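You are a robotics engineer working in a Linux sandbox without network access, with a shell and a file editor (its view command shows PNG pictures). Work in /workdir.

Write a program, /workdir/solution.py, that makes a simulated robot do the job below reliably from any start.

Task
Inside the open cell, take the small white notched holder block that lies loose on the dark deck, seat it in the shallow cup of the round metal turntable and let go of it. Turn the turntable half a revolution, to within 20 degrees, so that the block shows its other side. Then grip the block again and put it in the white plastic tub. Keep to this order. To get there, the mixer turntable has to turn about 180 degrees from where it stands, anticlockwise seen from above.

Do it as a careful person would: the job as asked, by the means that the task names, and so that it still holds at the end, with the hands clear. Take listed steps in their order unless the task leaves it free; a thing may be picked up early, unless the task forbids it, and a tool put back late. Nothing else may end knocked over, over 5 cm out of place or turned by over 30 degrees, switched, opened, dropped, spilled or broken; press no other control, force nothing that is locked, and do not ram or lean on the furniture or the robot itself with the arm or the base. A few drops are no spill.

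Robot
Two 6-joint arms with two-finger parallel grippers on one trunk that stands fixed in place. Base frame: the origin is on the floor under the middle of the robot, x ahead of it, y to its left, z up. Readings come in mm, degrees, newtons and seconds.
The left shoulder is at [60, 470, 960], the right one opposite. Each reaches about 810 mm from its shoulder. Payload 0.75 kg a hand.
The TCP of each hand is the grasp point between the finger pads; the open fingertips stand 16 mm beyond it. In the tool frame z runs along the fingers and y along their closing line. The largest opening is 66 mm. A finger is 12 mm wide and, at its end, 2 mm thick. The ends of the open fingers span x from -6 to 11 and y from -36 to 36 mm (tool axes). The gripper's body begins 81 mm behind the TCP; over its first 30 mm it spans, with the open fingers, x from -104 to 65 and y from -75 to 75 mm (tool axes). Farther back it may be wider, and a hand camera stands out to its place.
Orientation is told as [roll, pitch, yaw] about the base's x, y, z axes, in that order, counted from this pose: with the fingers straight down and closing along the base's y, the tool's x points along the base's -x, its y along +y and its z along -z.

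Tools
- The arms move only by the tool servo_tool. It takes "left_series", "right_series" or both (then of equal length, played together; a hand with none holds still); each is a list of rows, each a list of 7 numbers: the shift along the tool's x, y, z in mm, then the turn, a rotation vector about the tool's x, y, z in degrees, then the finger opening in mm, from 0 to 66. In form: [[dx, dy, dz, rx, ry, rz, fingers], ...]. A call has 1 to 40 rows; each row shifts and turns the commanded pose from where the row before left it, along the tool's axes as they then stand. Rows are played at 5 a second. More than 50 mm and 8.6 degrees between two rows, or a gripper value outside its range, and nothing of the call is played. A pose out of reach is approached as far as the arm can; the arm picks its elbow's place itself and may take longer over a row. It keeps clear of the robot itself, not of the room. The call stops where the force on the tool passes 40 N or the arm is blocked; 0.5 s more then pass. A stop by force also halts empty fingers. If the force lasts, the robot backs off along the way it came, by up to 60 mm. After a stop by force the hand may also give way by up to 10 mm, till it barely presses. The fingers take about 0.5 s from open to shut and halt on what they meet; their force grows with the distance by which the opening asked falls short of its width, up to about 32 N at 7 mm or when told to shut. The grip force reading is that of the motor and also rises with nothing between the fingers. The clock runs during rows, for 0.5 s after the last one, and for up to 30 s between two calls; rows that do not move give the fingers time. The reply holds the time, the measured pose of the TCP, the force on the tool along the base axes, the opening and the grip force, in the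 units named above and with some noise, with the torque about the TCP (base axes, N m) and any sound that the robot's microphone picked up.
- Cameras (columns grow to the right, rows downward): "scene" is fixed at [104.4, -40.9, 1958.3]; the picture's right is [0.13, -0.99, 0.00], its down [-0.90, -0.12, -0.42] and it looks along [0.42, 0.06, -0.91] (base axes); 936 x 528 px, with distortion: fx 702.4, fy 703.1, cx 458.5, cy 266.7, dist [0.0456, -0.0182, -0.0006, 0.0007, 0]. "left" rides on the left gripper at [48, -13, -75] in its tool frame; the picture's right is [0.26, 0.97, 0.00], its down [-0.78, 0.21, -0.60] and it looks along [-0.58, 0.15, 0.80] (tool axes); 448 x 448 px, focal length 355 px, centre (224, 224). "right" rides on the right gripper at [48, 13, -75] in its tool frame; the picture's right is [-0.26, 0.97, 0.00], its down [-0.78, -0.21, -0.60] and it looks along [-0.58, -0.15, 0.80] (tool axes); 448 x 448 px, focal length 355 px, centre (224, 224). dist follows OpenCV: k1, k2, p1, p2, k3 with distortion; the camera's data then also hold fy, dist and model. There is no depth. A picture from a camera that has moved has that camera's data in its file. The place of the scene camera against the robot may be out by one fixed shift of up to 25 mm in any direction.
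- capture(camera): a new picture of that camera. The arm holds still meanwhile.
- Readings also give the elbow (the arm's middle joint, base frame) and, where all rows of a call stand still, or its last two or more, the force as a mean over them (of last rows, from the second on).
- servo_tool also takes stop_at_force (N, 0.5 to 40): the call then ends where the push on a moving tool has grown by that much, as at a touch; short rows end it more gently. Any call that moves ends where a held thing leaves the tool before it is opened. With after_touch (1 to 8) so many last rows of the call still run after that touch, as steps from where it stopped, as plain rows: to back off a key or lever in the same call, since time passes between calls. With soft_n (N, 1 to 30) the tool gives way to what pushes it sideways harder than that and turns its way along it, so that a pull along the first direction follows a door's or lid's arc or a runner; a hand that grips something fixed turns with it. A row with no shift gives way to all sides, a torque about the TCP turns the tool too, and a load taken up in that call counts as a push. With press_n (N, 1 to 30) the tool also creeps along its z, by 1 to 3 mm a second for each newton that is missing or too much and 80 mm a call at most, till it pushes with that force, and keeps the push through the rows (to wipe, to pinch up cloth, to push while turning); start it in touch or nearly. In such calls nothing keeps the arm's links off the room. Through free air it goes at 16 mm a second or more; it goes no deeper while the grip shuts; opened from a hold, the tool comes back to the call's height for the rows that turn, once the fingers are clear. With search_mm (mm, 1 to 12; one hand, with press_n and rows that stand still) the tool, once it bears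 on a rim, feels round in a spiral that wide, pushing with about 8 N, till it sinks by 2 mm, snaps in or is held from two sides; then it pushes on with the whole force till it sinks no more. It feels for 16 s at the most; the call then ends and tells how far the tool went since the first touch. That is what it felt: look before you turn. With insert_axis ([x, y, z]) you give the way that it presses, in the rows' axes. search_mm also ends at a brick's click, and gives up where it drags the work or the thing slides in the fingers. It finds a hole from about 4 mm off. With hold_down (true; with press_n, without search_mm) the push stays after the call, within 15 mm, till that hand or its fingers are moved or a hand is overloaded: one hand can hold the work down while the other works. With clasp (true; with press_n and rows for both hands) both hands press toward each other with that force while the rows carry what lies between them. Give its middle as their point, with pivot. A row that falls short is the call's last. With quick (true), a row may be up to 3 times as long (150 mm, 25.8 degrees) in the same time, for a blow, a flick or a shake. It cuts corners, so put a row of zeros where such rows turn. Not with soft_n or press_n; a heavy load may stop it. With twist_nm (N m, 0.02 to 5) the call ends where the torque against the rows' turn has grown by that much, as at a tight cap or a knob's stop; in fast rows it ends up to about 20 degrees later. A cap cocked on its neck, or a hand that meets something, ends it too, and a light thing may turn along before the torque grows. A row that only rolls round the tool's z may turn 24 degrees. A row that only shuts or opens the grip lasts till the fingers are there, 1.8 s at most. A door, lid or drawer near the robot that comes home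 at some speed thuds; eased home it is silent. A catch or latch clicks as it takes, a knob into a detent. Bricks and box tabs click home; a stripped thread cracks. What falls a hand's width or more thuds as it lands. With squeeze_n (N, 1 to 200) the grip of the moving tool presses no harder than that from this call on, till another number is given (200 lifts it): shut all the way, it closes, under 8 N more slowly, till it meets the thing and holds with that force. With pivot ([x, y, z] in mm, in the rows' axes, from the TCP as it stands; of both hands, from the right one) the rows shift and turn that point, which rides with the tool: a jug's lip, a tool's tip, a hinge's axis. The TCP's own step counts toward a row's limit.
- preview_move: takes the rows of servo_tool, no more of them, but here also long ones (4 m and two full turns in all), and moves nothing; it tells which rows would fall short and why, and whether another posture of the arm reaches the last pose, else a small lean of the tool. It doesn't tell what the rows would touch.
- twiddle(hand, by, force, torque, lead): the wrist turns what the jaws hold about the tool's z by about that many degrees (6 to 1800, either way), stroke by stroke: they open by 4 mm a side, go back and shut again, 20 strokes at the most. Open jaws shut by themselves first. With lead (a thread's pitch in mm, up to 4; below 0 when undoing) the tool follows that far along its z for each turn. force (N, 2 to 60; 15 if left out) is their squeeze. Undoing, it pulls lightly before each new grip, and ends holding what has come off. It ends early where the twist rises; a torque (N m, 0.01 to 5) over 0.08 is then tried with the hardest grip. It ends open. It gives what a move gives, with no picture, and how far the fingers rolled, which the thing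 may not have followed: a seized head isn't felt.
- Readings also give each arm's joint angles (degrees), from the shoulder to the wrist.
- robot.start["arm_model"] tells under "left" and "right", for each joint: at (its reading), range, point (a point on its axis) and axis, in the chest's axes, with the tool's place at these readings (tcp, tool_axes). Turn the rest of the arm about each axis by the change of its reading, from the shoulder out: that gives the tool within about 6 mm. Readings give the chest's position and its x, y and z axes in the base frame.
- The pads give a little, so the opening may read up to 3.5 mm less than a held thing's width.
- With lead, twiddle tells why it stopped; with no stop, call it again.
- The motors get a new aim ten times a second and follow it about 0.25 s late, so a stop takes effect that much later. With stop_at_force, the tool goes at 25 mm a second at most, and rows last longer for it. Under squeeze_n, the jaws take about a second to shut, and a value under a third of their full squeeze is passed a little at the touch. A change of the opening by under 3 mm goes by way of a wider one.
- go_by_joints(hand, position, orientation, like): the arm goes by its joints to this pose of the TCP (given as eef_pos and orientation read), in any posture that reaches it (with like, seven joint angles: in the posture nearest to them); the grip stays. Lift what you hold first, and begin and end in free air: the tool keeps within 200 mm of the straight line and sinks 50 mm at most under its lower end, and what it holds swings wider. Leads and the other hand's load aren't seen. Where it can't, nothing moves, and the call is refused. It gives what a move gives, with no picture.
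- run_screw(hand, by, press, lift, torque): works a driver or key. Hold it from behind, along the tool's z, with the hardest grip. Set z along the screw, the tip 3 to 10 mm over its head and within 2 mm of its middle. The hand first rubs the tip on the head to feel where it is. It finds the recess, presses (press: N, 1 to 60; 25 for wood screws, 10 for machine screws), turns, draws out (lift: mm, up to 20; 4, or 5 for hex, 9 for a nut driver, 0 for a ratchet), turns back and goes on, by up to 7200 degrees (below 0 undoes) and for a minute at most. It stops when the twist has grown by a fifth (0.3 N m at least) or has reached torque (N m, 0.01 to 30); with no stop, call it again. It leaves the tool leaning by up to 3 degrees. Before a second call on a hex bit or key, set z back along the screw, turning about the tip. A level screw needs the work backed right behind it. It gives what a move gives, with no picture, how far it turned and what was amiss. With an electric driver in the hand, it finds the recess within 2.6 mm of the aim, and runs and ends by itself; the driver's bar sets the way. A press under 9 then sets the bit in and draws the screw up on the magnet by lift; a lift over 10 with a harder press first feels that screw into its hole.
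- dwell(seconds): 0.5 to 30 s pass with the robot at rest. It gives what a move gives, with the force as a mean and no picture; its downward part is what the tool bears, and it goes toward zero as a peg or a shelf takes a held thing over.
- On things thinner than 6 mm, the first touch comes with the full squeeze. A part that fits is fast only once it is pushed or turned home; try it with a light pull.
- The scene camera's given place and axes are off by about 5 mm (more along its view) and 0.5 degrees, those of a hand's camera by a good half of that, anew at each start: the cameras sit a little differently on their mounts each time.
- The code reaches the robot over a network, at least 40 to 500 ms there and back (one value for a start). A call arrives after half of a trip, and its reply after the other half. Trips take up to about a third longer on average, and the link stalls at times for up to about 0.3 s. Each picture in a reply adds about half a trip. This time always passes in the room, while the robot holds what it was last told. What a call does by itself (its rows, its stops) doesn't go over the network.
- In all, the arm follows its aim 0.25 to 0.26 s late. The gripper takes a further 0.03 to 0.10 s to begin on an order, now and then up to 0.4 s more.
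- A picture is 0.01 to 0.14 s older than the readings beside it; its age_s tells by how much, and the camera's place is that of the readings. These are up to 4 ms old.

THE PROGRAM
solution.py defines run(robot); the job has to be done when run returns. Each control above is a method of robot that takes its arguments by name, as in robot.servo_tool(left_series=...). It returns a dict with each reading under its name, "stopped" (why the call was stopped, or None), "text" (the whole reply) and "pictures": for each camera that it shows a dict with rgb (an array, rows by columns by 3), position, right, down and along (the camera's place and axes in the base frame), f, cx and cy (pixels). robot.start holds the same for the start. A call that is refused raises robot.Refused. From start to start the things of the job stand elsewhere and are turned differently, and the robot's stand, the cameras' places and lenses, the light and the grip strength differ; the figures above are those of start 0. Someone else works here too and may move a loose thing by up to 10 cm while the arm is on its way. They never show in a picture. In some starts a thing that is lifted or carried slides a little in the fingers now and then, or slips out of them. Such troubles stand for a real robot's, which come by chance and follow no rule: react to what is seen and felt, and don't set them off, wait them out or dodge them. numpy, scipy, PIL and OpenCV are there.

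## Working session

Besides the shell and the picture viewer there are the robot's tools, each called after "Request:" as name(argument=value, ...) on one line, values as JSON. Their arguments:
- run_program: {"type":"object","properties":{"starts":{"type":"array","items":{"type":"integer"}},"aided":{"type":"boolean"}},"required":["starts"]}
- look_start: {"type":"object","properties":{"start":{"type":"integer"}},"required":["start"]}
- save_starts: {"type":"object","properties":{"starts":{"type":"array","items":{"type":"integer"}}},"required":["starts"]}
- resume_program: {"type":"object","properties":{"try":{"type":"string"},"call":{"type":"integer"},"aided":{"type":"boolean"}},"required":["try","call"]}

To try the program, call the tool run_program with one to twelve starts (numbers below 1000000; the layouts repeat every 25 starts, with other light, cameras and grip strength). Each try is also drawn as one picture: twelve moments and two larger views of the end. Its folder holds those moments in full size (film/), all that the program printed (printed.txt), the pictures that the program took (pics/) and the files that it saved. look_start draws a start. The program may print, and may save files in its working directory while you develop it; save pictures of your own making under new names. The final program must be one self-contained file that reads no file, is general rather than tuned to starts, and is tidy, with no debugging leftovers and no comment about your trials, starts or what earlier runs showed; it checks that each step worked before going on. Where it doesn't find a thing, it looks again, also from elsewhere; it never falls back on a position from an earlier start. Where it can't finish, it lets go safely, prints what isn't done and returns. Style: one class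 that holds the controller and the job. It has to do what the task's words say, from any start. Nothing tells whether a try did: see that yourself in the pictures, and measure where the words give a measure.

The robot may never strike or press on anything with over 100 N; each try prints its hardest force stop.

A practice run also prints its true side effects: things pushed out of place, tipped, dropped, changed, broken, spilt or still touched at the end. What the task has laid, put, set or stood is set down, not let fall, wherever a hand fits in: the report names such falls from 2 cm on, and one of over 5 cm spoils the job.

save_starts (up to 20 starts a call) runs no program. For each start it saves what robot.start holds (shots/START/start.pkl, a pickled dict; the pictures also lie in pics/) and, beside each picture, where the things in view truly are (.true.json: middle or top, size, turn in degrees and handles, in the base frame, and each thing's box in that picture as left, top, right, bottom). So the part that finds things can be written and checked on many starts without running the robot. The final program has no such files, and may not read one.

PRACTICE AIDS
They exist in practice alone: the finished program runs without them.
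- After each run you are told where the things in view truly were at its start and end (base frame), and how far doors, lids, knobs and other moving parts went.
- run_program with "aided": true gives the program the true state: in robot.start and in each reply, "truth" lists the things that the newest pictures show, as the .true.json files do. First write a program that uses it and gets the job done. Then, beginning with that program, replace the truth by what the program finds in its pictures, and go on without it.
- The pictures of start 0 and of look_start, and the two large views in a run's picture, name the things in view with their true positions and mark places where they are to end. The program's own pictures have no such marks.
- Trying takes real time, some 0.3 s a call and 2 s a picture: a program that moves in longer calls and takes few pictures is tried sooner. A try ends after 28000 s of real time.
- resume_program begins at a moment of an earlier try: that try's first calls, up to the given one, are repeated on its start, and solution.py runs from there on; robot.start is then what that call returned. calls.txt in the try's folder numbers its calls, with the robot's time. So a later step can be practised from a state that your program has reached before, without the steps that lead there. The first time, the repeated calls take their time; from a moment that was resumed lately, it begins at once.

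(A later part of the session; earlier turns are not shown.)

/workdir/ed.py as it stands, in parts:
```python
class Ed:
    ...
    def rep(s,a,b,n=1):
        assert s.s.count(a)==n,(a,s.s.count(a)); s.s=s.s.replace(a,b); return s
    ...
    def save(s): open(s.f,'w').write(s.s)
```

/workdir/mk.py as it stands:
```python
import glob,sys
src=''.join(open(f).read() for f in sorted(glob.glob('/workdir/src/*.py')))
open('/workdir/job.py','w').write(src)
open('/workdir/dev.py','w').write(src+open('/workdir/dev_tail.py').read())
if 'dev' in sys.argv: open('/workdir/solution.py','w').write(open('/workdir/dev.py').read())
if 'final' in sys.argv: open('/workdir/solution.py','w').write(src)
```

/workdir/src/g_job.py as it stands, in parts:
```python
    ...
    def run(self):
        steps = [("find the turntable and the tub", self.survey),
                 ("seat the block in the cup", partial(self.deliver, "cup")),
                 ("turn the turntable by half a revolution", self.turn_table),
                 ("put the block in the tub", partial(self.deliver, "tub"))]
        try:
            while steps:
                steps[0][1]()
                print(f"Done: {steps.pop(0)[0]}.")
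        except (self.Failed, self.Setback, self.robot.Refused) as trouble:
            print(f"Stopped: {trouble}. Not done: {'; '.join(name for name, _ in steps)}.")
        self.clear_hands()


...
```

```bash
cd /workdir && cat src/c_shape.py src/d_see.py
```

```text
    # ---------------------------------------------------------------- shapes

    @staticmethod
    def solid(pieces, spacing):
        """Edge samples (place, direction, normals of the faces left and right) of convex pieces."""
        edges = []
        for hull in map(ConvexHull, pieces):
            normals = hull.equations[:, :3]
            for face, corner in itertools.product(range(len(normals)), range(3)):
                other = hull.neighbors[face, corner]
                if normals[face] @ normals[other] < 0.9999:
                    start, end = hull.points[np.delete(hull.simplices[face], corner)]
                    count = int(round(norm(end - start) / spacing))
                    along = unit(np.cross(normals[face], normals[other]))
                    edges += [(start + (end - start) * (i + 0.5) / count, along, normals[face], normals[other])
                              for i in range(count)]
        return np.array(edges)

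    @staticmethod
    def loop(length, width, corner, height, spacing):
        """Points and outward normals round a level rectangle with round corners."""
        points, normals = [], []
        centres = np.array([(1, 1), (-1, 1), (-1, -1), (1, -1)]) * (length / 2 - corner, width / 2 - corner)
        for k, centre in enumerate(centres):
            count = int(np.ceil(np.pi / 2 * corner / spacing))
            straight = centres[(k + 1) % 4] - centre
            places = [(centre, k + (i + 0.5) / count) for i in range(count)]
            count = int(norm(straight) / spacing)
            places += [(centre + straight * (i + 0.5) / count, k + 1) for i in range(count)]
            for origin, quarters in places:
                normals.append(spin(2, 90 * quarters)[:3, 0])
                points.append(np.append(origin, height) + corner * normals[-1])
        return np.array(points), np.array(normals)

    @staticmethod
    def border(points, outward, behind=(0, 0, -1), face=(0, 0, 1)):
        """Edge samples round a face that looks brighter than what lies outward of it."""
        return np.stack(np.broadcast_arrays(points, np.cross(face, outward), face, behind), 1)

    def block_shape(self):
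        """A plate with two trapezoid ridges; the pieces are shrunk by the radius of their round edges."""
        radius, plate = 0.85, 10.15
        length, width, height = self.BLOCK / 2 - radius
        level = plate - height - 2 * radius
        profile = [(4.25, level), (length, level), (18.75, height), (25.6, height)]
        pieces = [list(itertools.product((-length, length), (-width, width), (-height, level)))]
        pieces += [[(end * u, v, w) for u, w in profile for v in (-width, width)] for end in (-1, 1)]
        return SimpleNamespace(edges=self.solid(pieces, 2.5), radius=radius, blur=2.0,
                               hulls=[ConvexHull(piece).equations for piece in pieces])

    def cup_shape(self):
        """Both edges of the rim and the edge of the floor, about the middle of the floor."""
        size = 2 * self.RIM_OUTER
        outer, out = self.loop(size, size, self.RIM_OUTER, self.RIM_DEPTH, 5)
        floor = out * self.RIM_INNER
        edges = [self.border(outer, out), self.border(floor + (0, 0, self.RIM_DEPTH), -out)[::2],
                 self.border(floor, out, behind=out + (0, 0, 0.3))[::2]]
        body = np.vstack([outer[::5], outer[::5] - (0, 0, 25)])
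        return SimpleNamespace(edges=np.vstack(edges), radius=0, blur=2.0, hulls=[ConvexHull(body).equations])

    def tub_shape(self):
        """Both edges of the flange and the foot, about the middle of the underside."""
        length, width, height = self.TUB
        outer, out = self.loop(length, width, self.TUB_CORNER, height, 4)
        foot, wall = self.loop(length - 2 * self.TUB_TAPER, width - 2 * self.TUB_TAPER, 26, 1.7, 10)
        edges = [self.border(outer, out), self.border(outer - self.TUB_FLANGE * out, -out)[::3],
                 self.border(foot, (0, 0, -1), face=unit(wall - (0, 0, 0.2)))]
        body = np.vstack([outer[::3], foot[::3]])
        mouth = (outer - self.TUB_FLANGE * out)[::3]
        return SimpleNamespace(edges=np.vstack(edges), radius=0, blur=3.0, hulls=[ConvexHull(body).equations],
                               mouth=ConvexHull(np.vstack([mouth, mouth + (0, 0, 0.5)])).equations)

    def finger_shape(self):
        """The outline of the open fingers as the hand's camera sees it."""
        lines = [((8.3, 0, 16.2), (-0.7, 0, 16.2), 8), ((-1.6, 0.1, 15.2), (-19.8, 5.1, -35), 22),
                 ((16.8, 19.9, -25), (8.9, 2.1, 15.2), 18)]
        edges = []
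        for side, (start, end, count) in itertools.product((-1, 1), lines):
            points = (np.linspace(start, end, count) + (0, self.OPEN / 2, 0)) * (1, side, 1)
            edges += [(point, side * unit(points[0] - points[-1]), (0, 0, -1), (0, 0, 1)) for point in points]
        return SimpleNamespace(edges=np.array(edges), radius=0, blur=0.5, hulls=[])

    # ---------------------------------------------------------------- seeing

    def start_filter(self):
        """One Kalman filter holds the errors of the arms and cameras and the poses of the things."""
        mount = [2.0, 2.0, 3.0, 0.4, 0.4, 0.4]
        spread = {"left": self.JOINT_DOUBT, "right": self.JOINT_DOUBT, "left camera": mount, "right camera": mount,
                  "scene camera": [14, 14, 14, 0.6, 0.6, 0.6],
                  "picture": [0] * 6, "cup": [0] * 6, "tub": [0] * 6, "block": [0] * 6}
        ends = np.cumsum([len(values) for values in spread.values()])
        self.slot = {name: slice(end - len(spread[name]), end) for name, end in zip(spread, ends)}
        self.state = np.zeros(ends[-1])
        self.covariance = np.diag(np.concatenate(list(spread.values())) ** 2.0)
        self.anchor = {}
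        self.shape = {"cup": self.cup_shape(), "tub": self.tub_shape(), "block": self.block_shape(),
                      "fingers": self.finger_shape()}

    def reset(self, name, spread):
        slot = self.slot[name]
        self.state[slot] = self.covariance[slot] = self.covariance[:, slot] = 0
        self.covariance[slot, slot] = np.diag(np.square(spread))

    def loosen(self, name, spread):
        index = self.slot[name].start + np.arange(len(spread))
        self.covariance[index, index] += np.square(spread)

    def attach(self, name, parent, pose, spread):
        """Take a thing to lie at about this pose in the frame of its parent."""
        self.anchor[name] = parent, pose
        self.reset(name, spread)

    def local_pose(self, name, state=None):
        change, pose = (self.state if state is None else state)[..., self.slot[name]], self.anchor[name][1]
        turn = spin(2, change[..., 5]) @ spin(1, change[..., 4]) @ spin(0, change[..., 3])
        return frame(pose[:3, 3] + change[..., :3]) @ turn @ frame(-pose[:3, 3]) @ pose

    def pose(self, name, state=None):
        """Best estimate of the pose of a hand or a thing in the base frame."""
        if name == "base":
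            return np.eye(4)
        if name in self.SIDE:
            return self.links(name, self.read[name] + self.joint_error(name, self.read[name], state))[2]
        return self.pose(self.anchor[name][0], state) @ self.local_pose(name, state)

    @staticmethod
    def camera_pose(picture):
        pose = frame(picture["position"])
        axes = np.array([picture["right"], picture["down"], picture["along"]], float).T
        pose[:3, :3] = Rotation.from_matrix(axes).as_matrix()
        return pose

    def view_of(self, camera, picture):
        """Prepare a picture for fitting."""
        given = self.camera_pose(picture)
        grey = picture["rgb"].astype(np.float32).mean(2)
        view = SimpleNamespace(camera=camera, picture=picture, given=given, slopes={}, found=set(),
                               grey=cv2.GaussianBlur(grey, (0, 0), 0.7), free=np.ones(grey.shape, np.uint8))
        if camera in self.SIDE:
            joints = self.joints_for(camera, given @ inverse(self.mount[camera]))[0]
            travelled = norm(joints - self.read_at_picture.get(camera, joints))
            self.loosen(camera, 0.004 * np.sqrt(travelled) * np.array([1, 2, 2, 4, 4, 4]))
            self.read[camera] = self.read_at_picture[camera] = joints
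        self.reset("picture", [0.3, 0.3, 0.3, 0.1, 0.1, 0.1])
        return view

    def eye(self, view, state):
        """Best estimate of the camera's pose."""
        error = state[..., self.slot[view.camera + " camera"]] + state[..., self.slot["picture"]]
        place = self.pose(view.camera, state) @ self.mount[view.camera] if view.camera in self.SIDE else view.given
        return place @ frame(error[..., :3], error[..., 3:])

    @staticmethod
    def project(view, points):
        picture = view.picture
        flat = points[..., :2] / np.maximum(points[..., 2:], 1)
        k1, k2 = picture.get("dist", (0, 0))[:2]
        square = np.minimum((flat**2).sum(-1, keepdims=True), 1)
        focal = picture["f"], picture.get("fy", picture["f"])
        return flat * (1 + k1 * square + k2 * square**2) * focal + (picture["cx"], picture["cy"])

    def mask_fingers(self, view):
        to_camera = inverse(self.eye(view, self.state)) @ self.pose(view.camera)
        for side in (-1, 1):
            corners = (self.FINGER + (0, self.width[view.camera] / 2, 0)) * (1, side, 1)
            pixels = self.project(view, carry(to_camera, corners))
            cv2.fillConvexPoly(view.free, cv2.convexHull(pixels.round().astype(np.int32)), 0)
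        view.free = cv2.erode(view.free, np.ones((9, 9), np.uint8))

    def mask_arms(self, view):
        for hand in self.SIDE:
            centres, radii = self.arm_spheres(hand, self.joints(hand), self.width[hand])
            centres = carry(inverse(self.eye(view, self.state)), centres)
            for centre, radius in zip(centres, radii):
                if centre[2] > 200:
                    pixel = self.project(view, centre).round().astype(int).tolist()
                    cv2.circle(view.free, pixel, int(max(radius - 8, 8) * view.picture["f"] / centre[2]), 0, -1)

    @staticmethod
    def pierces(eye, points, hull, grow, reach):
        """Whether the rays from the eye through the points meet a convex hull within reach times their length."""
        start = hull[:, :3] @ eye + hull[:, 3] - grow
        rate = (points - eye) @ hull[:, :3].T
        meet = -start / np.where(abs(rate) < 1e-9, 1e-9, rate)
        enter = np.where(rate < -1e-9, meet, 0).max(1)
        return enter < np.minimum(np.where(rate < -1e-9, np.inf, meet).min(1), reach)

    def outline(self, view, name, state):
        """Points spread evenly along a thing's outline in a picture.

        Gives their own coordinates, their pixels, normals that point to the dark side, and which of them show.
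        """
        shape = self.shape[name]
        eye_pose, pose = self.eye(view, state), self.pose(self.shape_parent(view, name), state)
        to_camera, eye = inverse(eye_pose) @ pose, (inverse(pose) @ eye_pose)[:3, 3]
        points, along = shape.edges[:, 0], shape.edges[:, 1]
        facing = np.einsum("nij,nj->ni", shape.edges[:, 2:], eye - points)
        outward = np.cross(along, unit(eye - points))
        keep = (facing[:, 0] > 0) & (facing[:, 1] < 0) & (carry(to_camera, points)[:, 2] > 20)
        keep &= 1.2 * norm(outward) > 0.618 * np.arange(len(points)) % 1  # fewer points on a foreshortened edge
        outward = unit(outward)
        points = points + shape.radius * outward
        for hull in shape.hulls if name == "block" else ():
            keep[keep] = ~self.pierces(eye, (points + 0.4 * outward)[keep], hull, shape.radius * 0.5, np.inf)
        points, along = points[keep], along[keep]
        pixels = self.project(view, carry(to_camera, points))
        tangent = unit(self.project(view, carry(to_camera, points + 0.1 * along)) - pixels)
        shown = self.sample(view.free, pixels[None])[0] > 0 if len(points) else np.zeros(0, bool)
        in_hand = name == "fingers" or self.anchor[name][0] in self.SIDE
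        for other in () if in_hand else self.seen - {name}:
            to_other = inverse(self.pose(other, state)) @ pose
            rays = carry(to_other, [eye])[0], carry(to_other, points)
            if (name, other) == ("block", "tub") and self.anchor[name][0] == other:
                shown &= self.pierces(*rays, self.shape[other].mouth, 0, 1)
            elif (name, other) != ("block", "cup"):
                for hull in self.shape[other].hulls:
                    shown &= ~self.pierces(*rays, hull, 2.5, 0.97)
        return points, pixels, tangent[:, ::-1] * (-1, 1), shown

    @staticmethod
    def shape_parent(view, name):
        return view.camera if name == "fingers" else name

    @staticmethod
    def sample(image, pixels, outside=0.0):
        pixels = pixels.astype(np.float32)
        return cv2.remap(image, pixels[..., 0], pixels[..., 1], cv2.INTER_LINEAR, borderValue=outside)

    def contrast(self, name, fall):
        """What a fall in brightness across an outline counts. Off the dark deck the block may be the darker side."""
        return np.maximum(fall, -0.8 * fall) if name == "block" and self.anchor[name][0] != "base" else fall

    def find_edges(self, view, name, pixels, normals, reach):
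        """Offsets along the normals to the nearest strong edges, NaN where there is none, and their contrast."""
        offsets = np.arange(-reach - 1, reach + 1.01, 0.5)
        line = pixels[:, None] + normals[:, None] * offsets[:, None]
        aside = 1.3 * normals[:, None, ::-1] * (-1, 1)
        profile = sum(self.sample(view.grey, line + k * aside, np.nan) for k in (-1, 0, 1)) / 3
        fall, offsets = self.contrast(name, np.nan_to_num(profile[:, :-2] - profile[:, 2:])), offsets[1:-1]
        peak = (fall[:, 1:-1] >= fall[:, :-2]) & (fall[:, 1:-1] >= fall[:, 2:]) & (fall[:, 1:-1] > 2)
        best = np.argmax(peak * np.sqrt(abs(fall[:, 1:-1])) * np.exp(-0.7 * (offsets[1:-1] / reach) ** 2), 1)
        before, at, after = (fall[np.arange(len(best)), best + k] for k in range(3))
        found = offsets[best + 1] + 0.25 * (before - after) / np.minimum(before - 2 * at + after, -1e-6)
        return np.where(peak.any(1), found, np.nan), at

    def linearise(self, view, name, state, points):
        """Pixels of the points, and their derivatives by the state."""
        states = state + np.vstack([np.zeros(len(state)), 0.01 * np.eye(len(state))])
        to_camera = inverse(self.eye(view, states)) @ self.pose(self.shape_parent(view, name), states)
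        pixels = self.project(view, carry(to_camera, points))
        return pixels[0], np.moveaxis(pixels[1:] - pixels[0], 0, -1) / 0.01

    def correct(self, state, slopes, misses, weights):
        """One step of the iterated Kalman update, taken from this state."""
        weighted = slopes.T * weights
        covariance = np.linalg.solve(np.eye(len(state)) + self.covariance @ weighted @ slopes, self.covariance)
        return self.state + covariance @ weighted @ (misses + slopes @ (state - self.state)), covariance

    def fit(self, view, name, state, shift, blur):
        """Fit the outline of a thing to the edges of a picture, from a guess and a shift of its image."""
        points, pixels = self.outline(view, name, state)[:2]
        aim = pixels + shift
        for _ in range(3):
            pixels, slopes = self.linearise(view, name, state, points)
            state = self.correct(state, slopes.reshape(-1, len(state)), (aim - pixels).ravel(), 1 / len(points))[0]
        for reach in (3 + 2 * blur, 3 + 2 * blur, 3 + blur, 3 + blur / 2, 3, 2.5, 2.5):
            points, pixels, normals, shown = self.outline(view, name, state)
            if shown.sum() < 10:
                return None
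            points, pixels, normals = points[shown], pixels[shown], normals[shown]
            misses, contrast = self.find_edges(view, name, pixels, normals, reach)
            found = np.isfinite(misses)
            misses = np.nan_to_num(misses)
            slopes = np.einsum("ni,nij->nj", normals, self.linearise(view, name, state, points)[1])
            new, left = state, misses
            for _ in range(4):
                weights = found / (1 + (4 * left / reach) ** 2) * min(1, 30 / len(points)) / 0.5**2
                new, covariance = self.correct(state, slopes, misses, weights)
                left = misses - slopes @ (new - state)
            state = new
        tolerance = max(1.2, 0.4 * self.scale(view, name, state))
        good = found & (abs(left) < tolerance) & (contrast > 0.15 * np.median(contrast))
        change = state - self.state
        surprise = change @ np.linalg.solve(self.covariance + 1e-9 * np.eye(len(state)), change)
        return SimpleNamespace(
            state=state, covariance=(covariance + covariance.T) / 2, anchor=dict(self.anchor),
            share=good.mean(), shown=shown.mean(), count=good.sum(), surprise=surprise,
            merit=good.mean() * shown.mean() ** 0.15 - surprise / 300)

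    def scale(self, view, name, state):
        """Pixels per mm at a thing."""
        depth = (inverse(self.eye(view, state)) @ self.pose(self.shape_parent(view, name), state))[2, 3]
        return view.picture["f"] / max(depth, 80)

    def match(self, view, name, state, radius):
        """Best shift of a thing's outline within a radius in the picture: its score, the shift and the blur used."""
        points, pixels, normals = self.outline(view, name, state)[:3]
        if len(points) < 10:
            return -1, None, None
        scale = self.scale(view, name, state)
        blur = 2 ** np.clip(np.round(2 * np.log2(self.shape[name].blur * scale)) / 2, 0, 2.5)
        if blur not in view.slopes:
            smooth = cv2.GaussianBlur(view.grey, (0, 0), blur)
            slope = np.dstack([cv2.Sobel(smooth, cv2.CV_32F, 1, 0), cv2.Sobel(smooth, cv2.CV_32F, 0, 1)]) * blur / 8
            view.slopes[blur] = (slope * view.free[..., None] / (norm(slope)[..., None] + 8)).astype(np.float32)
        count = min(int(radius * scale / blur) + 1, 30)
        shifts = blur * (np.indices((2 * count + 1,) * 2).reshape(2, -1).T - count)
        some = slice(None, None, 1 + len(points) // 70)
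        slope = self.sample(view.slopes[blur], pixels[some] + shifts[:, None])
        fall = self.contrast(name, -np.einsum("snk,nk->sn", slope, normals[some]))
        scores = (fall * abs(fall) / (norm(slope) + 1e-3)).mean(1)
        return scores.max(), shifts[scores.argmax()], blur

    def best_fit(self, view, name, changes, radius, tries=4, suits=bool):
        """Best sound fit from guesses that differ from the belief by these changes; None if there is none."""
        slot = self.slot[view.camera + " camera" if name == "fingers" else name]
        matches = []
        for change in changes:
            state = self.state.copy()
            state[slot] += change
            matches.append((*self.match(view, name, state, radius), state))
        matches.sort(key=lambda match: -match[0])
        best = None
        for score, shift, blur, state in matches[:tries]:
            fit = self.fit(view, name, state, shift, blur) if score > 0.06 else None
            if fit and fit.share > 0.62 and fit.shown > 0.3 and fit.count >= 20 and fit.surprise < 30 and suits(fit):
                best = fit if best is None or fit.merit > best.merit else best
                if fit.merit > 0.9:
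                    break
        return best

    @contextmanager
    def supposing(self):
        """Changes of the belief in here are for trial only."""
        kept = self.state.copy(), self.covariance.copy(), dict(self.anchor)
        yield
        self.state, self.covariance, self.anchor = kept

    def accept(self, view, name, fit):
        self.state, self.covariance, self.anchor = fit.state, fit.covariance, fit.anchor
        view.found.add(name)
        if name != "fingers":
            self.seen.add(name)

    def points_in_sight(self, view, name):
        return self.outline(view, name, self.state)[3].sum()

    def in_sight(self, view, name):
        return self.points_in_sight(view, name) >= 14

    def follow(self, view, name):
        """Look for a thing where it is believed to be. The less sure that place is, the more must show and agree."""
        pixels, slopes = self.linearise(view, name, self.state, np.zeros((1, 3)))
        doubt = np.sqrt(np.trace(slopes[0] @ self.covariance @ slopes[0].T)) / self.scale(view, name, self.state)
        share, shown = np.interp(doubt, (1, 8), (0.5, 0.68)), np.interp(doubt, (6, 12), (0, 0.5))
        fits = self.fit(view, name, self.state, 0, 1.5), self.best_fit(view, name, [0], 2 + 2.5 * doubt)
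        fits = [fit for fit in fits if fit and fit.share > share and fit.shown > shown and fit.surprise < 30]
        fit = max(fits, key=lambda fit: fit.merit, default=None)
        if view.camera in self.SIDE and not (fit and fit.share > 0.88):
            other = self.second_guess(view, name)
            if other and other.surprise < 10 and other.merit > max(0.68, fit.merit + 0.1 if fit else 0):
                fit = other
        if fit:
            self.accept(view, name, fit)

    def second_guess(self, view, name):
        """The best fit if the block has slid a little, or if the arm is less well known than it seems."""
        changes = [0]
        with self.supposing():
            if name != "block":
                self.loosen(view.camera, 0.3 * self.JOINT_DOUBT)
            elif self.holder:
                self.loosen(name, (3, 0, 3, 0, 6, 0))
                changes = np.outer(np.arange(-16, 17, 4), np.eye(6)[4])
            else:
                self.loosen(name, (3, 3, 0.5, 0, 0, 4))
            return self.best_fit(view, name, changes, 8)

    def examine(self, camera, picture):
        """Update the belief from a picture."""
        view = self.view_of(camera, picture)
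        if camera in self.SIDE:
            if self.finger_fits[camera] < 2 and self.width[camera] > self.OPEN - 0.5:
                fit = self.best_fit(view, "fingers", np.outer((0, -5, 5), np.eye(6)[2]), 8)
                if fit and fit.share > 0.72:
                    self.accept(view, "fingers", fit)
                    self.finger_fits[camera] += 1
            self.mask_fingers(view)
        else:
            self.mask_arms(view)
        weight = {name: self.points_in_sight(view, name) for name in sorted(self.seen)}
        if "block" in weight:  # it is hard to make out against the cup or the tub, but fixed in the hand
            weight["block"] *= 100 if self.holder else 1 if self.anchor["block"][0] == "base" else 0.2
        for name in sorted(weight, key=weight.get, reverse=True):
            if self.in_sight(view, name):
                self.follow(view, name)
        return view

    def look(self, camera):
        return self.examine(camera, self.robot.capture(camera=camera)["pictures"][camera])

    def whereabouts(self, name, tumbled):
        """Where a thing can be: its parent, its pose in the middle of that area, the area's half sizes, its yaws."""
        if name == "cup":
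            return [("base", frame((600, 100, self.CUP_HEIGHT), self.CUP_TILT), (320, 460), [0])]
        middle = self.pose("cup")[:3, 3] * (1, 1, 0) + (0, 0, self.DECK)
        if name == "tub":
            return [("base", frame(middle), (215, 495), range(0, 180, 12))]
        grounds = [("cup", (0, 0, 0), (48, 48)), ("base", middle, (228, 495))]
        if tumbled and "tub" in self.seen:
            grounds.append(("tub", (0, 0, self.TUB_FLOOR), (70, 40)))
        return [(parent, frame(ground) @ frame((0, 0, self.height(rest))) @ rest, area,
                 range(0, 180 if abs(rest[2, 2]) > 0.5 else 360, 12))
                for rest in (self.RESTS if tumbled else [self.UPRIGHT]) for parent, ground, area in grounds]

    def lies_within(self, name, area, fit):
        return fit.shown > 0.5 and (abs(fit.state[self.slot[name]][:2]) < area).all()

    def search(self, view, name, tumbled=False):
        """Look for a thing all over a picture. A block that has tumbled may lie on any side, and not quite flat."""
        spread = (300, 300, 0.8, 0.3, 0.3, 0) if name == "cup" else (300, 300, 0.4, 0.3, 0.3, 300)
        if name == "block" and tumbled:
            spread = (300, 300, 2.5, 5, 5, 300)
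        best = None
        for parent, pose, area, yaws in self.whereabouts(name, tumbled):
            if view.camera == "scene" and parent != "base":  # too coarse for the block against a bright ground
                continue
            lines = (np.linspace(-half, half, half // 35 * 2 + 1)[1::2] for half in area)
            spots = np.array(list(itertools.product(*lines, [0])))
            seen_at = carry(inverse(self.eye(view, self.state)) @ self.pose(parent), spots + pose[:3, 3])
            off_middle = abs(self.project(view, seen_at) / view.grey.shape[::-1] - 0.5).max(1)
            spots = spots[(off_middle < 0.55) & (seen_at[:, 2] > 50)]
            changes = [(x, y, 0, 0, 0, yaw) for x, y, _ in spots for yaw in yaws]
            with self.supposing():
                self.attach(name, parent, pose, spread)
                fit = self.best_fit(view, name, changes, 40, 8, partial(self.lies_within, name, area))
            least = 0.8 if (name, parent) == ("block", "base") else 0.68  # on the dark deck the block shows well
            if fit and fit.merit > max(least, best.merit + 0.02 if best else 0):
                best = fit
                if fit.merit > 0.96:
                    break
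        if best:
            self.accept(view, name, best)
        return best is not None
```

```bash
cd /workdir && cat src/e_plan.py src/f_move.py
```

```text
    # ---------------------------------------------------------------- planning

    def arm_spheres(self, hand, joints, opening):
        """Centres and radii of spheres that cover fingers, gripper and arm, with a margin."""
        ridges = [((8.8, 0, 16), (21.7, 0, -41)), ((-2, 0, 16), (-23, 6, -41)),
                  ((8.8, 2.5, 16), (20, 27, -41)), ((-2, 2.5, 16), (-23, 27, -41))]
        finger = [(*np.add(tip, np.subtract(root, tip) * part), 2.5 + 3 * part)
                  for tip, root in ridges for part in (0, 0.1, 0.22, 0.37, 0.55, 0.76, 1)]
        finger += [(x, 14, z, 22) for x in (-11, 11) for z in (-52, -70)]
        spheres = [(x, side * (y + opening / 2), z, radius) for side in (-1, 1) for x, y, z, radius in finger]
        spheres += [(x, y, -96, 21) for x in np.linspace(-89, 50, 7) for y in np.linspace(-60, 60, 6)]
        spheres += [(57, self.SIDE[hand] * 15 + y, -88, 28) for y in (-9, 9)]
        spheres += [(0, 0, z, 52) for z in (-135, -170, -200)]
        forearm = [(0, 58), (20, 58), (65, 33), (90, 29), (115, 29), (140, 29), (165, 29), (190, 30), (230, 54)]
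        upper_arm = [(140, 35), (175, 35), (210, 35), (245, 40), (300, 58)]
        parts = [np.array(spheres)] + [np.pad(link, ((0, 0), (2, 0))) for link in (forearm, upper_arm)]
        centres = [carry(pose, part[:, :3]) for pose, part in zip(self.links(hand, joints)[::-1], parts)]
        return np.concatenate(centres, -2), np.vstack(parts)[:, 3]

    @staticmethod
    def wedge(first, second):
        """Signed distance from the region in which two signed distances are both negative."""
        return np.where((first > 0) & (second > 0), np.hypot(first, second), np.maximum(first, second))

    def distance(self, points, block):
        """Signed distance of points from the cell and from the things in it."""
        x, y, z = np.moveaxis(points, -1, 0)
        gaps = [z - self.DECK]
        if "cup" in self.anchor:
            cup = self.pose("cup")
            x, y = x - cup[0, 3], y - cup[1, 3]
            gaps.append(self.wedge(self.FRONT - x, y - self.POSTS[0]))
            gaps.append(self.wedge(self.wedge(self.HANDLE[0] - x, y - self.HANDLE[1]), self.HANDLE[2] - z))
            gaps.append(self.POSTS[1] - y + self.DOOR_SLOPE * np.maximum(self.FRONT - x, 0))
            gaps.append(self.wedge(np.hypot(x - self.HOLE[0], y - self.HOLE[1]) - self.RING_RADIUS, z - self.DECK - 8))
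            x, y, z = np.moveaxis(carry(inverse(cup), points), -1, 0)
            radius = np.hypot(x, y)
            off_rim = np.maximum(radius - self.RIM_OUTER, self.RIM_INNER - radius)
            gaps.append(self.wedge(off_rim, z - self.RIM_DEPTH))
            gaps += [self.wedge(radius - self.RIM_OUTER, z), self.wedge(radius - 76, z + 8)]
        if "tub" in self.anchor:
            x, y, z = np.moveaxis(carry(inverse(self.pose("tub")), points), -1, 0)
            length, width = self.TUB[:2] / 2 - self.TUB_CORNER
            outside = self.wedge(abs(x) - length, abs(y) - width) - self.TUB_CORNER
            wall = self.TUB_TAPER + 3 + (self.TUB_FLANGE - self.TUB_TAPER - 2) * np.clip(z / self.TUB[2], 0, 1)
            gaps.append(self.wedge(np.maximum(outside, -outside - wall), z - self.TUB[2] - 3))
            gaps.append(self.wedge(outside, z - self.TUB_FLOOR))
            if "tub" not in self.seen:  # it has been moved, and may be anywhere near
                gaps.append(self.wedge(outside - self.FARTHEST_MOVED, z - self.TUB[2]))
        if block and "block" in self.seen and not self.holder:
            x, y, z = np.moveaxis(abs(carry(inverse(self.pose("block")), points)) - self.BLOCK / 2, -1, 0)
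            gaps.append(self.wedge(self.wedge(x, y), z))
        return np.min(gaps, 0)

    def clearance(self, hand, joints, opening, load=None, block=True):
        """Least gap between the arm, with the block at the pose `load` in its hand, and all else."""
        centres, radii = self.arm_spheres(hand, joints, opening)
        gap = (self.distance(centres, block) - radii).min(-1)
        if load is None:
            return gap
        points = carry(self.links(hand, joints)[2] @ load, self.BLOCK_POINTS)
        return np.minimum(gap, self.distance(points, False).min(-1) - 4)

    def strain(self, hand, tools, opening, load=None, margin=0, block=True):
        """Cost of a series of tool poses (first axis): reach, posture and nearness to things."""
        joints, short = self.joints_for(hand, tools)
        beyond = np.maximum(abs(joints - self.JOINT_RANGE.mean(0)) - np.ptp(self.JOINT_RANGE, axis=0) / 2 + 6, 0)
        gap = self.clearance(hand, joints, opening, load, block) - margin
        elbow, roll, wrist = joints[..., 2], joints[..., 3], joints[..., 4]
        stretched = np.maximum(self.LEAST_BENDS - joints[..., [2, 4]], 0)
        fault = (short + beyond.sum(-1) + stretched.sum(-1) + np.maximum(-gap, 0)).max(0)
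        fault += np.maximum(abs(np.diff(joints, axis=0)) - 60, 0).sum((0, -1))
        posture = (np.maximum(60 - elbow, 0) / 8) ** 2 + (np.maximum(40 - wrist, 0) / 10) ** 2 + (roll / 60) ** 2
        near = 6 * np.exp(-np.maximum(gap, 0) / 4)
        return (fault > 0) * 2 * self.FORBIDDEN + 5 * fault + posture.max(0) + near.mean(0)

    def optimise(self, cost, size, start=None, loyalty=10):
        """Least cost over the cube -1..1, or near a start, by differential evolution: the choices and their cost."""
        def rate(choices):
            return cost(choices) + (0 if start is None else loyalty * norm(choices - start))

        random, count = self.random, 64
        if start is None:
            pool = random.uniform(-1, 1, (1000, size)) * (random.random((1000, size)) > 0.25)
        else:
            pool = np.clip(start + np.linspace(0, 0.2, count)[:, None] * random.normal(size=(count, size)), -1, 1)
        costs = rate(pool)
        pool, costs = pool[np.argsort(costs)[:count]], np.sort(costs)[:count]
        for _ in range(size * (6 if start is None else 2)):
            leaders = pool[np.argsort(costs)[random.integers(count // 6, size=count)]]
            pull = leaders - pool + random.permutation(pool) - random.permutation(pool)
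            trial = pool + pull * random.uniform(0.3, 0.9, (count, 1)) * (random.random(pool.shape) < 0.85)
            trial = np.clip(trial, -1, 1)
            trial_costs = rate(trial)
            pool, costs = np.where((trial_costs < costs)[:, None], trial, pool), np.minimum(trial_costs, costs)
        return pool[costs.argmin()], costs.min()

    @staticmethod
    def backed_off(tool, up, blend, heights):
        """The tool at these heights over a pose, on a line between upright (blend -1) and along the fingers (1)."""
        share = np.asarray(blend)[..., None] / 2 + 0.5
        way = unit((1 - share) * up - share * tool[..., :3, 2])
        return frame(np.multiply.outer(heights, way / np.maximum(way @ up, 0.5)[..., None])) @ tool

    def up(self, ground):
        return self.pose(ground)[:3, 2]

    def height(self, block):
        """How high the block's middle lies above its lowest point."""
        return -(block[..., 2, :3] @ self.BLOCK_POINTS.T).min(-1)

    def nearest_rest(self, block):
        """The way of lying that the block settles into from a pose."""
        rests = [rest @ spin(2, flip) for rest in self.RESTS for flip in (0, 180)]
        return max(rests, key=lambda rest: rest[2, :3] @ block[2, :3])

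    def grasp(self, choice, lying):
        """Tool pose in the frame of the block as it lies, from six choices, and its cost. The jaws take one ridge."""
        ridge, flip, lean, side_lean, depth = np.moveaxis(choice, -1, 0)[:5]
        on_side = abs(lying[2, 1]) > 0.7
        across = spin(0, 90 * on_side)
        down = -(lying @ across)[2, :3]
        tool = frame(np.multiply.outer(np.where(ridge > 0, 1, -1), (22 if on_side else 19.5, 0, 0))) @ across
        tool = tool @ spin(1, np.degrees(np.arctan2(down[0], down[2])) + 60 * lean) @ spin(0, 25 * side_lean**3)
        tool = tool @ spin(2, 180 * (flip > 0)) @ frame(np.multiply.outer(depth, (0, 0, 5.5)) + (-3.7, 0, -13.5))
        return tool, 3 * lean**2 + 25 * abs(side_lean) ** 3 + 6 * (depth - 0.6) ** 2

    def pick_cost(self, hand, block, grasp, blend, ground, real=True):
        tools = self.backed_off(block @ grasp, self.up(ground), blend, (0, 15, 40, 70))
        return self.strain(hand, tools, self.OPEN, block=real)

    def placement(self, plan, choice, load):
        """The poses of block and tool at the release, from seven choices; the height to come down from; the cost."""
        x, y, yaw, pitch, roll, gap = np.moveaxis(choice, -1, 0)[:6]
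        gap = np.maximum(gap + 0.6, 0) * (50 if plan.ground == "tub" else 4)
        if plan.ground == "tub":  # any side of the block may lie down there, so the choices set the tool's way
            site, area = self.pose("tub") @ frame((0, 0, self.TUB_FLOOR)), (55, 30)
            shoulder = carry(inverse(site), [self.SHOULDER[plan.hand]])[0]
            turn = spin(2, np.degrees(np.arctan2(-shoulder[1], -shoulder[0]))) @ spin(1, 150 - 38 * pitch)
            turn = turn @ spin(0, 30 * roll**3) @ spin(2, 180 * yaw) @ load * (1, 1, 1, 0) + np.diag((0, 0, 0, 1))
            fall = self.height(turn) + gap - self.BLOCK[2] / 2 - np.interp(abs(turn[..., 2, 0]), (0.93, 0.98), (0, 10))
            tilt = np.degrees(np.arccos(np.clip(turn[..., 2, 2], -1, 1)))
            rise, cost = 104 - gap, 0.3 * fall + 1.5 * np.maximum(fall - 15, 0) + 0.12 * tilt + 50 * (fall > 43)
        else:
            site, area = self.pose("cup"), (0, 0)
            if plan.ground == "base":
                site, area = frame((site[0, 3] + self.FRONT + 128, 20, self.DECK)), (50, 160)
            tilt = spin(1, 30 * pitch**3) @ spin(0, 15 * roll**3)
            turn = spin(2, 180 * yaw) @ tilt @ plan.rest
            fall = self.height(turn) + gap - self.height(plan.rest)
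            tilt = np.degrees(np.arccos(np.clip(tilt[..., 2, 2], -1, 1)))
            tips = (tilt > 6) & (abs(plan.rest[2, 0]) > 0.5)  # on its end the block has little footing
            on_finger = abs(load[..., 1, :3] @ plan.rest[2, :3]) > 0.7
            rise, cost = 40 + 0 * gap, tilt + 3 * gap + self.FORBIDDEN * ((fall > 14) | tips | on_finger)
            upward = inverse(load)[..., :2, 2] @ plan.rest[2, :2] > 0.01  # either end may point up
            load = load @ spin(2, 180 * upward)
        block = site @ frame(np.stack([x * area[0], y * area[1], self.height(turn) + gap], -1)) @ turn
        return block, block @ inverse(load), rise, cost

    def put_poses(self, plan, choice, load, shares):
        """Tool poses at these shares of the way up from a placement; the block's pose there; the placement's cost."""
        block, tool, rise, cost = self.placement(plan, choice, load)
        way = self.backed_off(tool, self.up(plan.ground), choice[..., 6], 1)[..., :3, 3] - tool[..., :3, 3]
        return frame(np.multiply.outer(shares, rise)[..., None] * way) @ tool, block, cost

    def put_cost(self, plan, choice, load):
        tools, block, cost = self.put_poses(plan, choice, load, np.linspace(0, 1, 6 if plan.ground == "tub" else 3))
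        if plan.onward:
            grasp = self.grasp(plan.onward.choice, plan.rest)[0]
            cost = cost + self.pick_cost(plan.onward.hand, block, grasp, 0.5, "base", real=False)
        tools[0] = frame(4.5 * self.up(plan.ground)) @ tools[0]
        return cost + self.strain(plan.hand, tools, self.AJAR, load, block=False)

    def plan_transfer(self, plan, start=None, lying=None):
        """Choices for a grasp (6) and a placement (7) that suit each other, and their cost.

        With `lying` the block is taken to lie that way, at some handy place.
        """
        def cost(choice):
            grasp, total = self.grasp(choice[:, :6], self.local_pose("block") if lying is None else lying)
            if lying is None:
                total += self.pick_cost(plan.hand, self.pose("block"), grasp, choice[:, 5], self.anchor["block"][0])
            return total + self.put_cost(plan, choice[:, 6:], inverse(grasp))
        if start is not None or plan.ground == "cup":
            return self.optimise(cost, 13, start)
        return min((self.optimise(cost, 13) for _ in range(3)), key=lambda result: result[1])

    def plan_put(self, plan, start=None):
        """Choices for a placement of the block as it lies in the hand, and their cost."""
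        return self.optimise(lambda choice: self.put_cost(plan, choice, self.local_pose("block")), 7, start)

    def new_plan(self, hand, ground, rest=UPRIGHT, onward=None, lying=None, draft=None):
        """A plan for a hand to put the block on a ground, to rest there in a way that suits an onward plan."""
        plan = SimpleNamespace(hand=hand, ground=ground, rest=rest, onward=onward)
        results = [self.plan_put(plan) if self.holder else self.plan_transfer(plan, lying=lying)]
        if draft and draft.hand == hand:
            results.append(self.plan_transfer(plan, draft.choice, lying))
        plan.choice, plan.cost = min(results, key=lambda result: result[1])
        return plan

    def stroke_poses(self, choice, angle):
        """Tool poses that pinch the rim and lead it round by the angle; the last choice shortens it."""
        place, flip, lean, side_lean, part = np.moveaxis(choice, -1, 0)
        angle = angle * np.clip(1.1 + 0.7 * part, 0, 1)
        grip = frame((0, self.RIM_MIDDLE, 3.5)) @ spin(1, 180 + 55 * lean) @ spin(0, 20 * side_lean**3)
        grip = grip @ spin(2, 180 * (flip > 0)) @ frame((-3.7, 0, -16))
        grip = frame(np.multiply.outer(5.5 * abs(grip[..., 2, 0]) + 8 * abs(grip[..., 2, 1]), (0, 0, 1))) @ grip
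        turns = spin(2, 90 + 180 * place + np.multiply.outer(np.linspace(-0.5, 0.5, 13), angle))
        return self.pose("cup") @ turns @ grip, angle

    def plan_stroke(self, angle, start=None):
        """Choices for a stroke at the rim that keeps the fingers off the block, and their cost."""
        hand, cup, lift = self.hand, self.pose("cup"), frame(45 * self.up("cup"))
        swept = norm(self.local_pose("block")[:2, 3]) + 38

        def cost(choice):
            tools, done = self.stroke_poses(choice, angle)
            series = np.concatenate([[lift @ tools[0]], tools[::3], [lift @ tools[-1]]])
            centres = self.arm_spheres(hand, self.joints_for(hand, tools[0])[0], self.PINCH)[0]
            fingers = carry(inverse(cup), centres[:, :64])
            gap = self.wedge(norm(fingers[..., :2]) - swept, fingers[..., 2] - 35).min(1)
            total = self.strain(hand, series, self.PINCH, block=False) + np.where(gap < 0, 50 - 5 * gap, 0)
            return total + 2 * choice[:, 2] ** 2 + 12 * abs(choice[:, 3]) ** 3 + 25 * (1 - done / angle)
        return self.optimise(cost, 5, start)

    def plan_view(self, hand, target, distance):
        """A tool pose from which the hand's camera sees a place from about this far, or None."""
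        now, load = self.joints(hand), self.local_pose("block") if self.holder == hand else None
        aside = np.eye(4) if load is None else spin(1, 19 * self.SIDE[hand]) @ spin(0, -21)  # to look past the load

        def tools(choice):
            heading, dip, roll, far = np.moveaxis(choice, -1, 0)
            eye = frame(target) @ spin(2, 180 * heading) @ spin(1, 147 + 28 * dip) @ spin(2, 180 * roll)
            return eye @ frame(np.multiply.outer(distance * 1.5**far, (0, 0, -1))) @ aside @ inverse(self.mount[hand])

        def cost(choice):
            tool = tools(choice)
            travel = norm((self.joints_for(hand, tool)[0] - now) * (1, 1, 1, 0.7, 0.7, 0.4))
            sight = np.multiply.outer(np.arange(25, 150, 5), unit((tool @ self.mount[hand])[:, :3, 3] - target))
            hidden = np.maximum(15 - self.distance(target + sight, False).min(0), 0)
            taste = hidden + travel / 25 + 8 * choice[:, 3] ** 2 + 2 * (choice[:, 1] - 0.3) ** 2
            return self.strain(hand, tool[None], self.OPEN, load, 35) + taste
        choice, total = self.optimise(cost, 4)
        return tools(choice) if total < self.FORBIDDEN else None

    @staticmethod
    def polyline(corners, count):
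        """Points along straight legs between corners (first axis)."""
        legs = [np.linspace(a, b, count + 1)[1:] for a, b in zip(corners, corners[1:])]
        return np.concatenate([corners[:1]] + legs)

    def plan_route(self, hand, goal):
        """Joint angles along a free way to a goal; a carried block is kept from over the waste hole."""
        start, load = self.joints(hand), self.local_pose("block") if self.holder == hand else None
        opening = self.width[hand]
        ends = self.links(hand, [start, goal])[2][:, :3, 3]
        end_gaps = self.clearance(hand, np.array([start, goal]), opening, load)

        def path(choice, count):
            corners = np.linspace(start, goal, 4)[:, None] + np.zeros((len(choice), 1))
            corners[1:3] += np.swapaxes(choice.reshape(-1, 2, 6), 0, 1) * (25, 45, 45, 40, 40, 40)
            return self.polyline(np.clip(corners, *(self.JOINT_RANGE + [[3], [-3]])), count)

        def trouble(joints, margin):
            tools = self.links(hand, joints)[2]
            wanted = np.minimum(margin, (end_gaps - 1 + 0.15 * norm(tools[..., None, :3, 3] - ends)).min(-1))
            fault = np.maximum(wanted - self.clearance(hand, joints, opening, load), 0).max(0)
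            fault += np.maximum(np.minimum(self.LEAST_BENDS, start[[2, 4]]) - joints[..., [2, 4]], 0).max(0).sum(-1)
            if load is None:
                return fault, 0
            block = (tools @ load)[..., :3, 3]
            over_hole = np.maximum(self.RING_RADIUS - norm(block[..., :2] - self.pose("cup")[:2, 3] - self.HOLE), 0)
            return fault, 0.3 * over_hole.max(0) + 0.1 * (block[..., 2].max(0) - block[[0, -1], ..., 2].max(0))

        def cost(count, choice):
            fault, risk = trouble(path(choice, count), 22)
            return 5 * fault + risk + 3 * norm(choice)

        straight = np.zeros(12)
        for count, first in ((0, straight), (7, straight), (10, None), (16, None)):
            choice = self.optimise(partial(cost, count), 12, first, loyalty=0)[0] if count else straight
            joints = path(choice[None], 16)[:, 0]
            fault, risk = trouble(joints, 14)
            if fault < 2.5 and (risk < 5 or first is None):
                return joints
        raise self.Setback("no free way for the arm")
    # ---------------------------------------------------------------- moving

    def take_readings(self, reply):
        for hand in self.SIDE:
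            roll, pitch, yaw = reply[hand + "_orientation"]
            tool = frame(reply[hand + "_eef_pos"]) @ spin(2, yaw) @ spin(1, pitch) @ spin(0, roll) @ spin(1, 180)
            self.read[hand] = self.joints_for(hand, tool)[0]
            self.width[hand] = reply[hand + "_grip_width"]

    def lag(self, hand, joints, direction):
        """What the soft joints stay off their command by, through weight and through friction."""
        load, learnt = self.gravity_load(joints)[..., 1:2], self.extra_lag[hand]
        sag = (0, -0.1, 0.4, 0, 0, 0) + load * (0, 2, 0, 0, 0, 0) + learnt[0]
        friction = (0.07, 0.55, 0.35, 0.2, 0.3, 0.25) + abs(load) * (0, 0.85, 0, 0, 0, 0) + learnt[1]
        return sag - direction * friction

    def play(self, commands):
        """Send commanded poses as rows. Returns why the arm was stopped, if it was."""
        hand, poses = self.hand, [self.command[self.hand]]
        for pose in commands:
            row = step(poses[-1], pose)
            parts = np.linspace(0, 1, 2 + int(max(norm(row[:3]) / 48, norm(row[3:]) / 8.4)))[1:]
            poses += list(poses[-1] @ frame(np.outer(parts, row[:3]), np.outer(parts, row[3:])))
        for first in range(0, len(poses) - 1, 40):
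            series = np.array(poses[first:first + 41])
            rows = [row + [self.opening[hand]] for row in step(series[:-1], series[1:]).round(4).tolist()]
            reply = self.robot.servo_tool(**{hand + "_series": rows})
            self.take_readings(reply)
            if reply["stopped"]:
                self.command[hand] = self.links(hand, self.read[hand])[2]
                self.adrift.add(hand)
                return reply["stopped"]
            self.command[hand] = series[-1]
        return None

    def drive(self, path, pace, free=True):
        """Follow a path of true joint angles at so many mm a row, with the commands leading by the lag."""
        hand = self.hand
        path = path - self.joint_error(hand, path)
        for _ in range(15):
            tools = self.links(hand, path)[2]
            rows = step(tools[:-1], tools[1:])
            turns = np.maximum(norm(rows[:, 3:]), abs(np.diff(path, axis=0)).max(1))
            length = np.append(0, np.cumsum(np.maximum(norm(rows[:, :3]) / pace, turns / (2 + pace / 5)) + 1e-6))
            count = int(length[-1]) + 3
            speed = np.minimum(np.minimum(np.arange(count) + 1, count - np.arange(count)), 3)
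            marks = np.append(0, np.cumsum(speed)) / speed.sum() * length[-1]
            aims = np.stack([np.interp(marks, length, column) for column in path.T], -1)
            change = np.diff(aims, axis=0)
            direction = np.sign(change) * (abs(change) > 0.003)
            direction = np.vstack([direction[:1], direction, direction[-1:], direction[-1:], np.zeros(6)])
            aims = np.vstack([aims, [path[-1]] * 3])
            commands = aims - self.lag(hand, aims, direction)
            stopped = self.play(self.links(hand, commands)[2])
            self.check_hold()
            if not stopped:
                break
            # Near full stretch the joints' friction alone reads as a large force; elsewhere a stop is a touch.
            if self.read[hand][2] > 55 or "force" not in stopped:
                raise self.Setback(f"the arm was stopped: {stopped}")
            nearest = norm(path[:-1] - self.read[hand]).argmin()
            path, pace = np.vstack([self.read[hand], path[nearest + 1:]]), min(pace, 10)
        else:
            raise self.Setback("the arm does not get through")
        miss, weighted = self.read[hand] - path[-1], path[-1, 1] > -10
        if free and hand in self.adrift:
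            self.command[hand] = self.links(hand, commands[-1] + miss)[2]
            if weighted:
                self.adrift.remove(hand)
        elif free and weighted:
            steady = direction[-2] * (abs(direction[-6:-1].mean(0)) == 1)
            self.extra_lag[hand] += 0.25 * np.clip(miss, -0.6, 0.6) * np.array([abs(steady), -steady])

    def slide(self, goal, pace=7, free=True):
        """Move the tool in a straight line."""
        start = self.pose(self.hand)
        parts = np.outer(np.linspace(0, 1, 13), step(start, goal))
        self.drive(self.joints_for(self.hand, start @ frame(parts[:, :3], parts[:, 3:]))[0], pace, free)

    def round_the_door(self):
        """Back the hand off the shut door, fold the arm, and swing it to the cell's opening."""
        hand = self.hand
        if self.clearance(hand, self.joints(hand), self.OPEN) < 28:
            self.slide(frame((-110, 0, 0)) @ self.pose(hand), 12)
        folded = np.append(self.joints(hand)[0], self.PARKED[hand][1:])
        self.drive(self.polyline(np.array([self.joints(hand), folded, self.PARKED[hand]]), 16), 20)

    def travel(self, joints):
        """Move the arm through free air."""
        if self.hand == "right" and self.joints(self.hand)[0] < 20:
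            self.round_the_door()
        self.drive(self.plan_route(self.hand, joints), 16 if self.holder else 22)

    def grip(self, opening):
        if opening != self.opening[self.hand]:
            self.opening[self.hand] = opening
            self.play([self.command[self.hand]] * 3)

    def check_hold(self):
        if self.holder == self.hand and self.width[self.hand] < 8:
            self.attach("block", "base", self.settled(self.pose("block"), "base"), np.ones(6))
            self.holder = None
            raise self.Setback("the block has slipped out of the fingers")
```

```bash
cd /workdir && cp -r src src_016 && python3 - <<'E'
from ed import Ed
Ed('src/g_job.py').rep("""        except (self.Failed, self.Setback, self.robot.Refused) as trouble:
            print(f"Stopped:""","""        except Exception as trouble:  # whatever the cause, the hands are to be cleared
            print(f"Stopped:""").save()
E
cat ed.py | head -20; python3 mk.py final && python3 -m pyflakes solution.py 2>&1 | head; python3 - <<'E'
import re,ast
s=open('/workdir/solution.py').read()
t=ast.parse(s)
names=[n.name for n in ast.walk(t) if isinstance(n,ast.FunctionDef)]
for n in names:
    if len(re.findall(r'\b'+n+r'\b',s))<2: print('unused fn',n)
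for n in set(re.findall(r'\b[A-Z][A-Z_]{2,}\b',s)):
    if len(re.findall(r'\b'+n+r'\b',s))<2: print('once',n)
for n in set(re.findall(r'self\.([a-z_]+)',s)):
    if len(re.findall(r'\b'+n+r'\b',s))<2: print('attr once',n)
print(len(s.splitlines()), max(map(len,s.splitlines())))
print([l for l in s.splitlines() if 'open(' in l or 'truth' in l or 'pickle' in l])
E
tail -20 solution.py
```

```text
class Ed:
    def __init__(s,f): s.f='/workdir/src/'+f; s.s=open(s.f).read()
    def rep(s,a,b,n=1):
        assert s.s.count(a)==n,(a,s.s.count(a)); s.s=s.s.replace(a,b); return s
    def cut(s,a,b,new):
        i=s.s.index(a); k=s.s.index(b,i+1) if b else len(s.s); s.s=s.s[:i]+new+s.s[k:]; return s
    def save(s): open(s.f,'w').write(s.s)
python3.13: No module named pyflakes
unused fn __init__
once INTER_LINEAR
once ON_SIDE
once HOLE_RADIUS
once UPSIDE_DOWN
1370 119
[]
            self.park()
        except (self.Setback, self.robot.Refused) as trouble:
            print(f"The hand could not be cleared: {trouble}.")

    def run(self):
        steps = [("find the turntable and the tub", self.survey),
                 ("seat the block in the cup", partial(self.deliver, "cup")),
                 ("turn the turntable by half a revolution", self.turn_table),
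                 ("put the block in the tub", partial(self.deliver, "tub"))]
        try:
            while steps:
                steps[0][1]()
                print(f"Done: {steps.pop(0)[0]}.")
        except (self.Failed, self.Setback, self.robot.Refused) as trouble:
            print(f"Stopped: {trouble}. Not done: {'; '.join(name for name, _ in steps)}.")
        self.clear_hands()


def run(robot):
    Job(robot).run()Traceback (most recent call last):
  File "<stdin>", line 2, in <module>
  File "/workdir/ed.py", line 2, in __init__
    def __init__(s,f): s.f='/workdir/src/'+f; s.s=open(s.f).read()
                                                  ~~~~^^^^^
FileNotFoundError: [Errno 2] No such file or directory: '/workdir/src/src/g_job.py'
```

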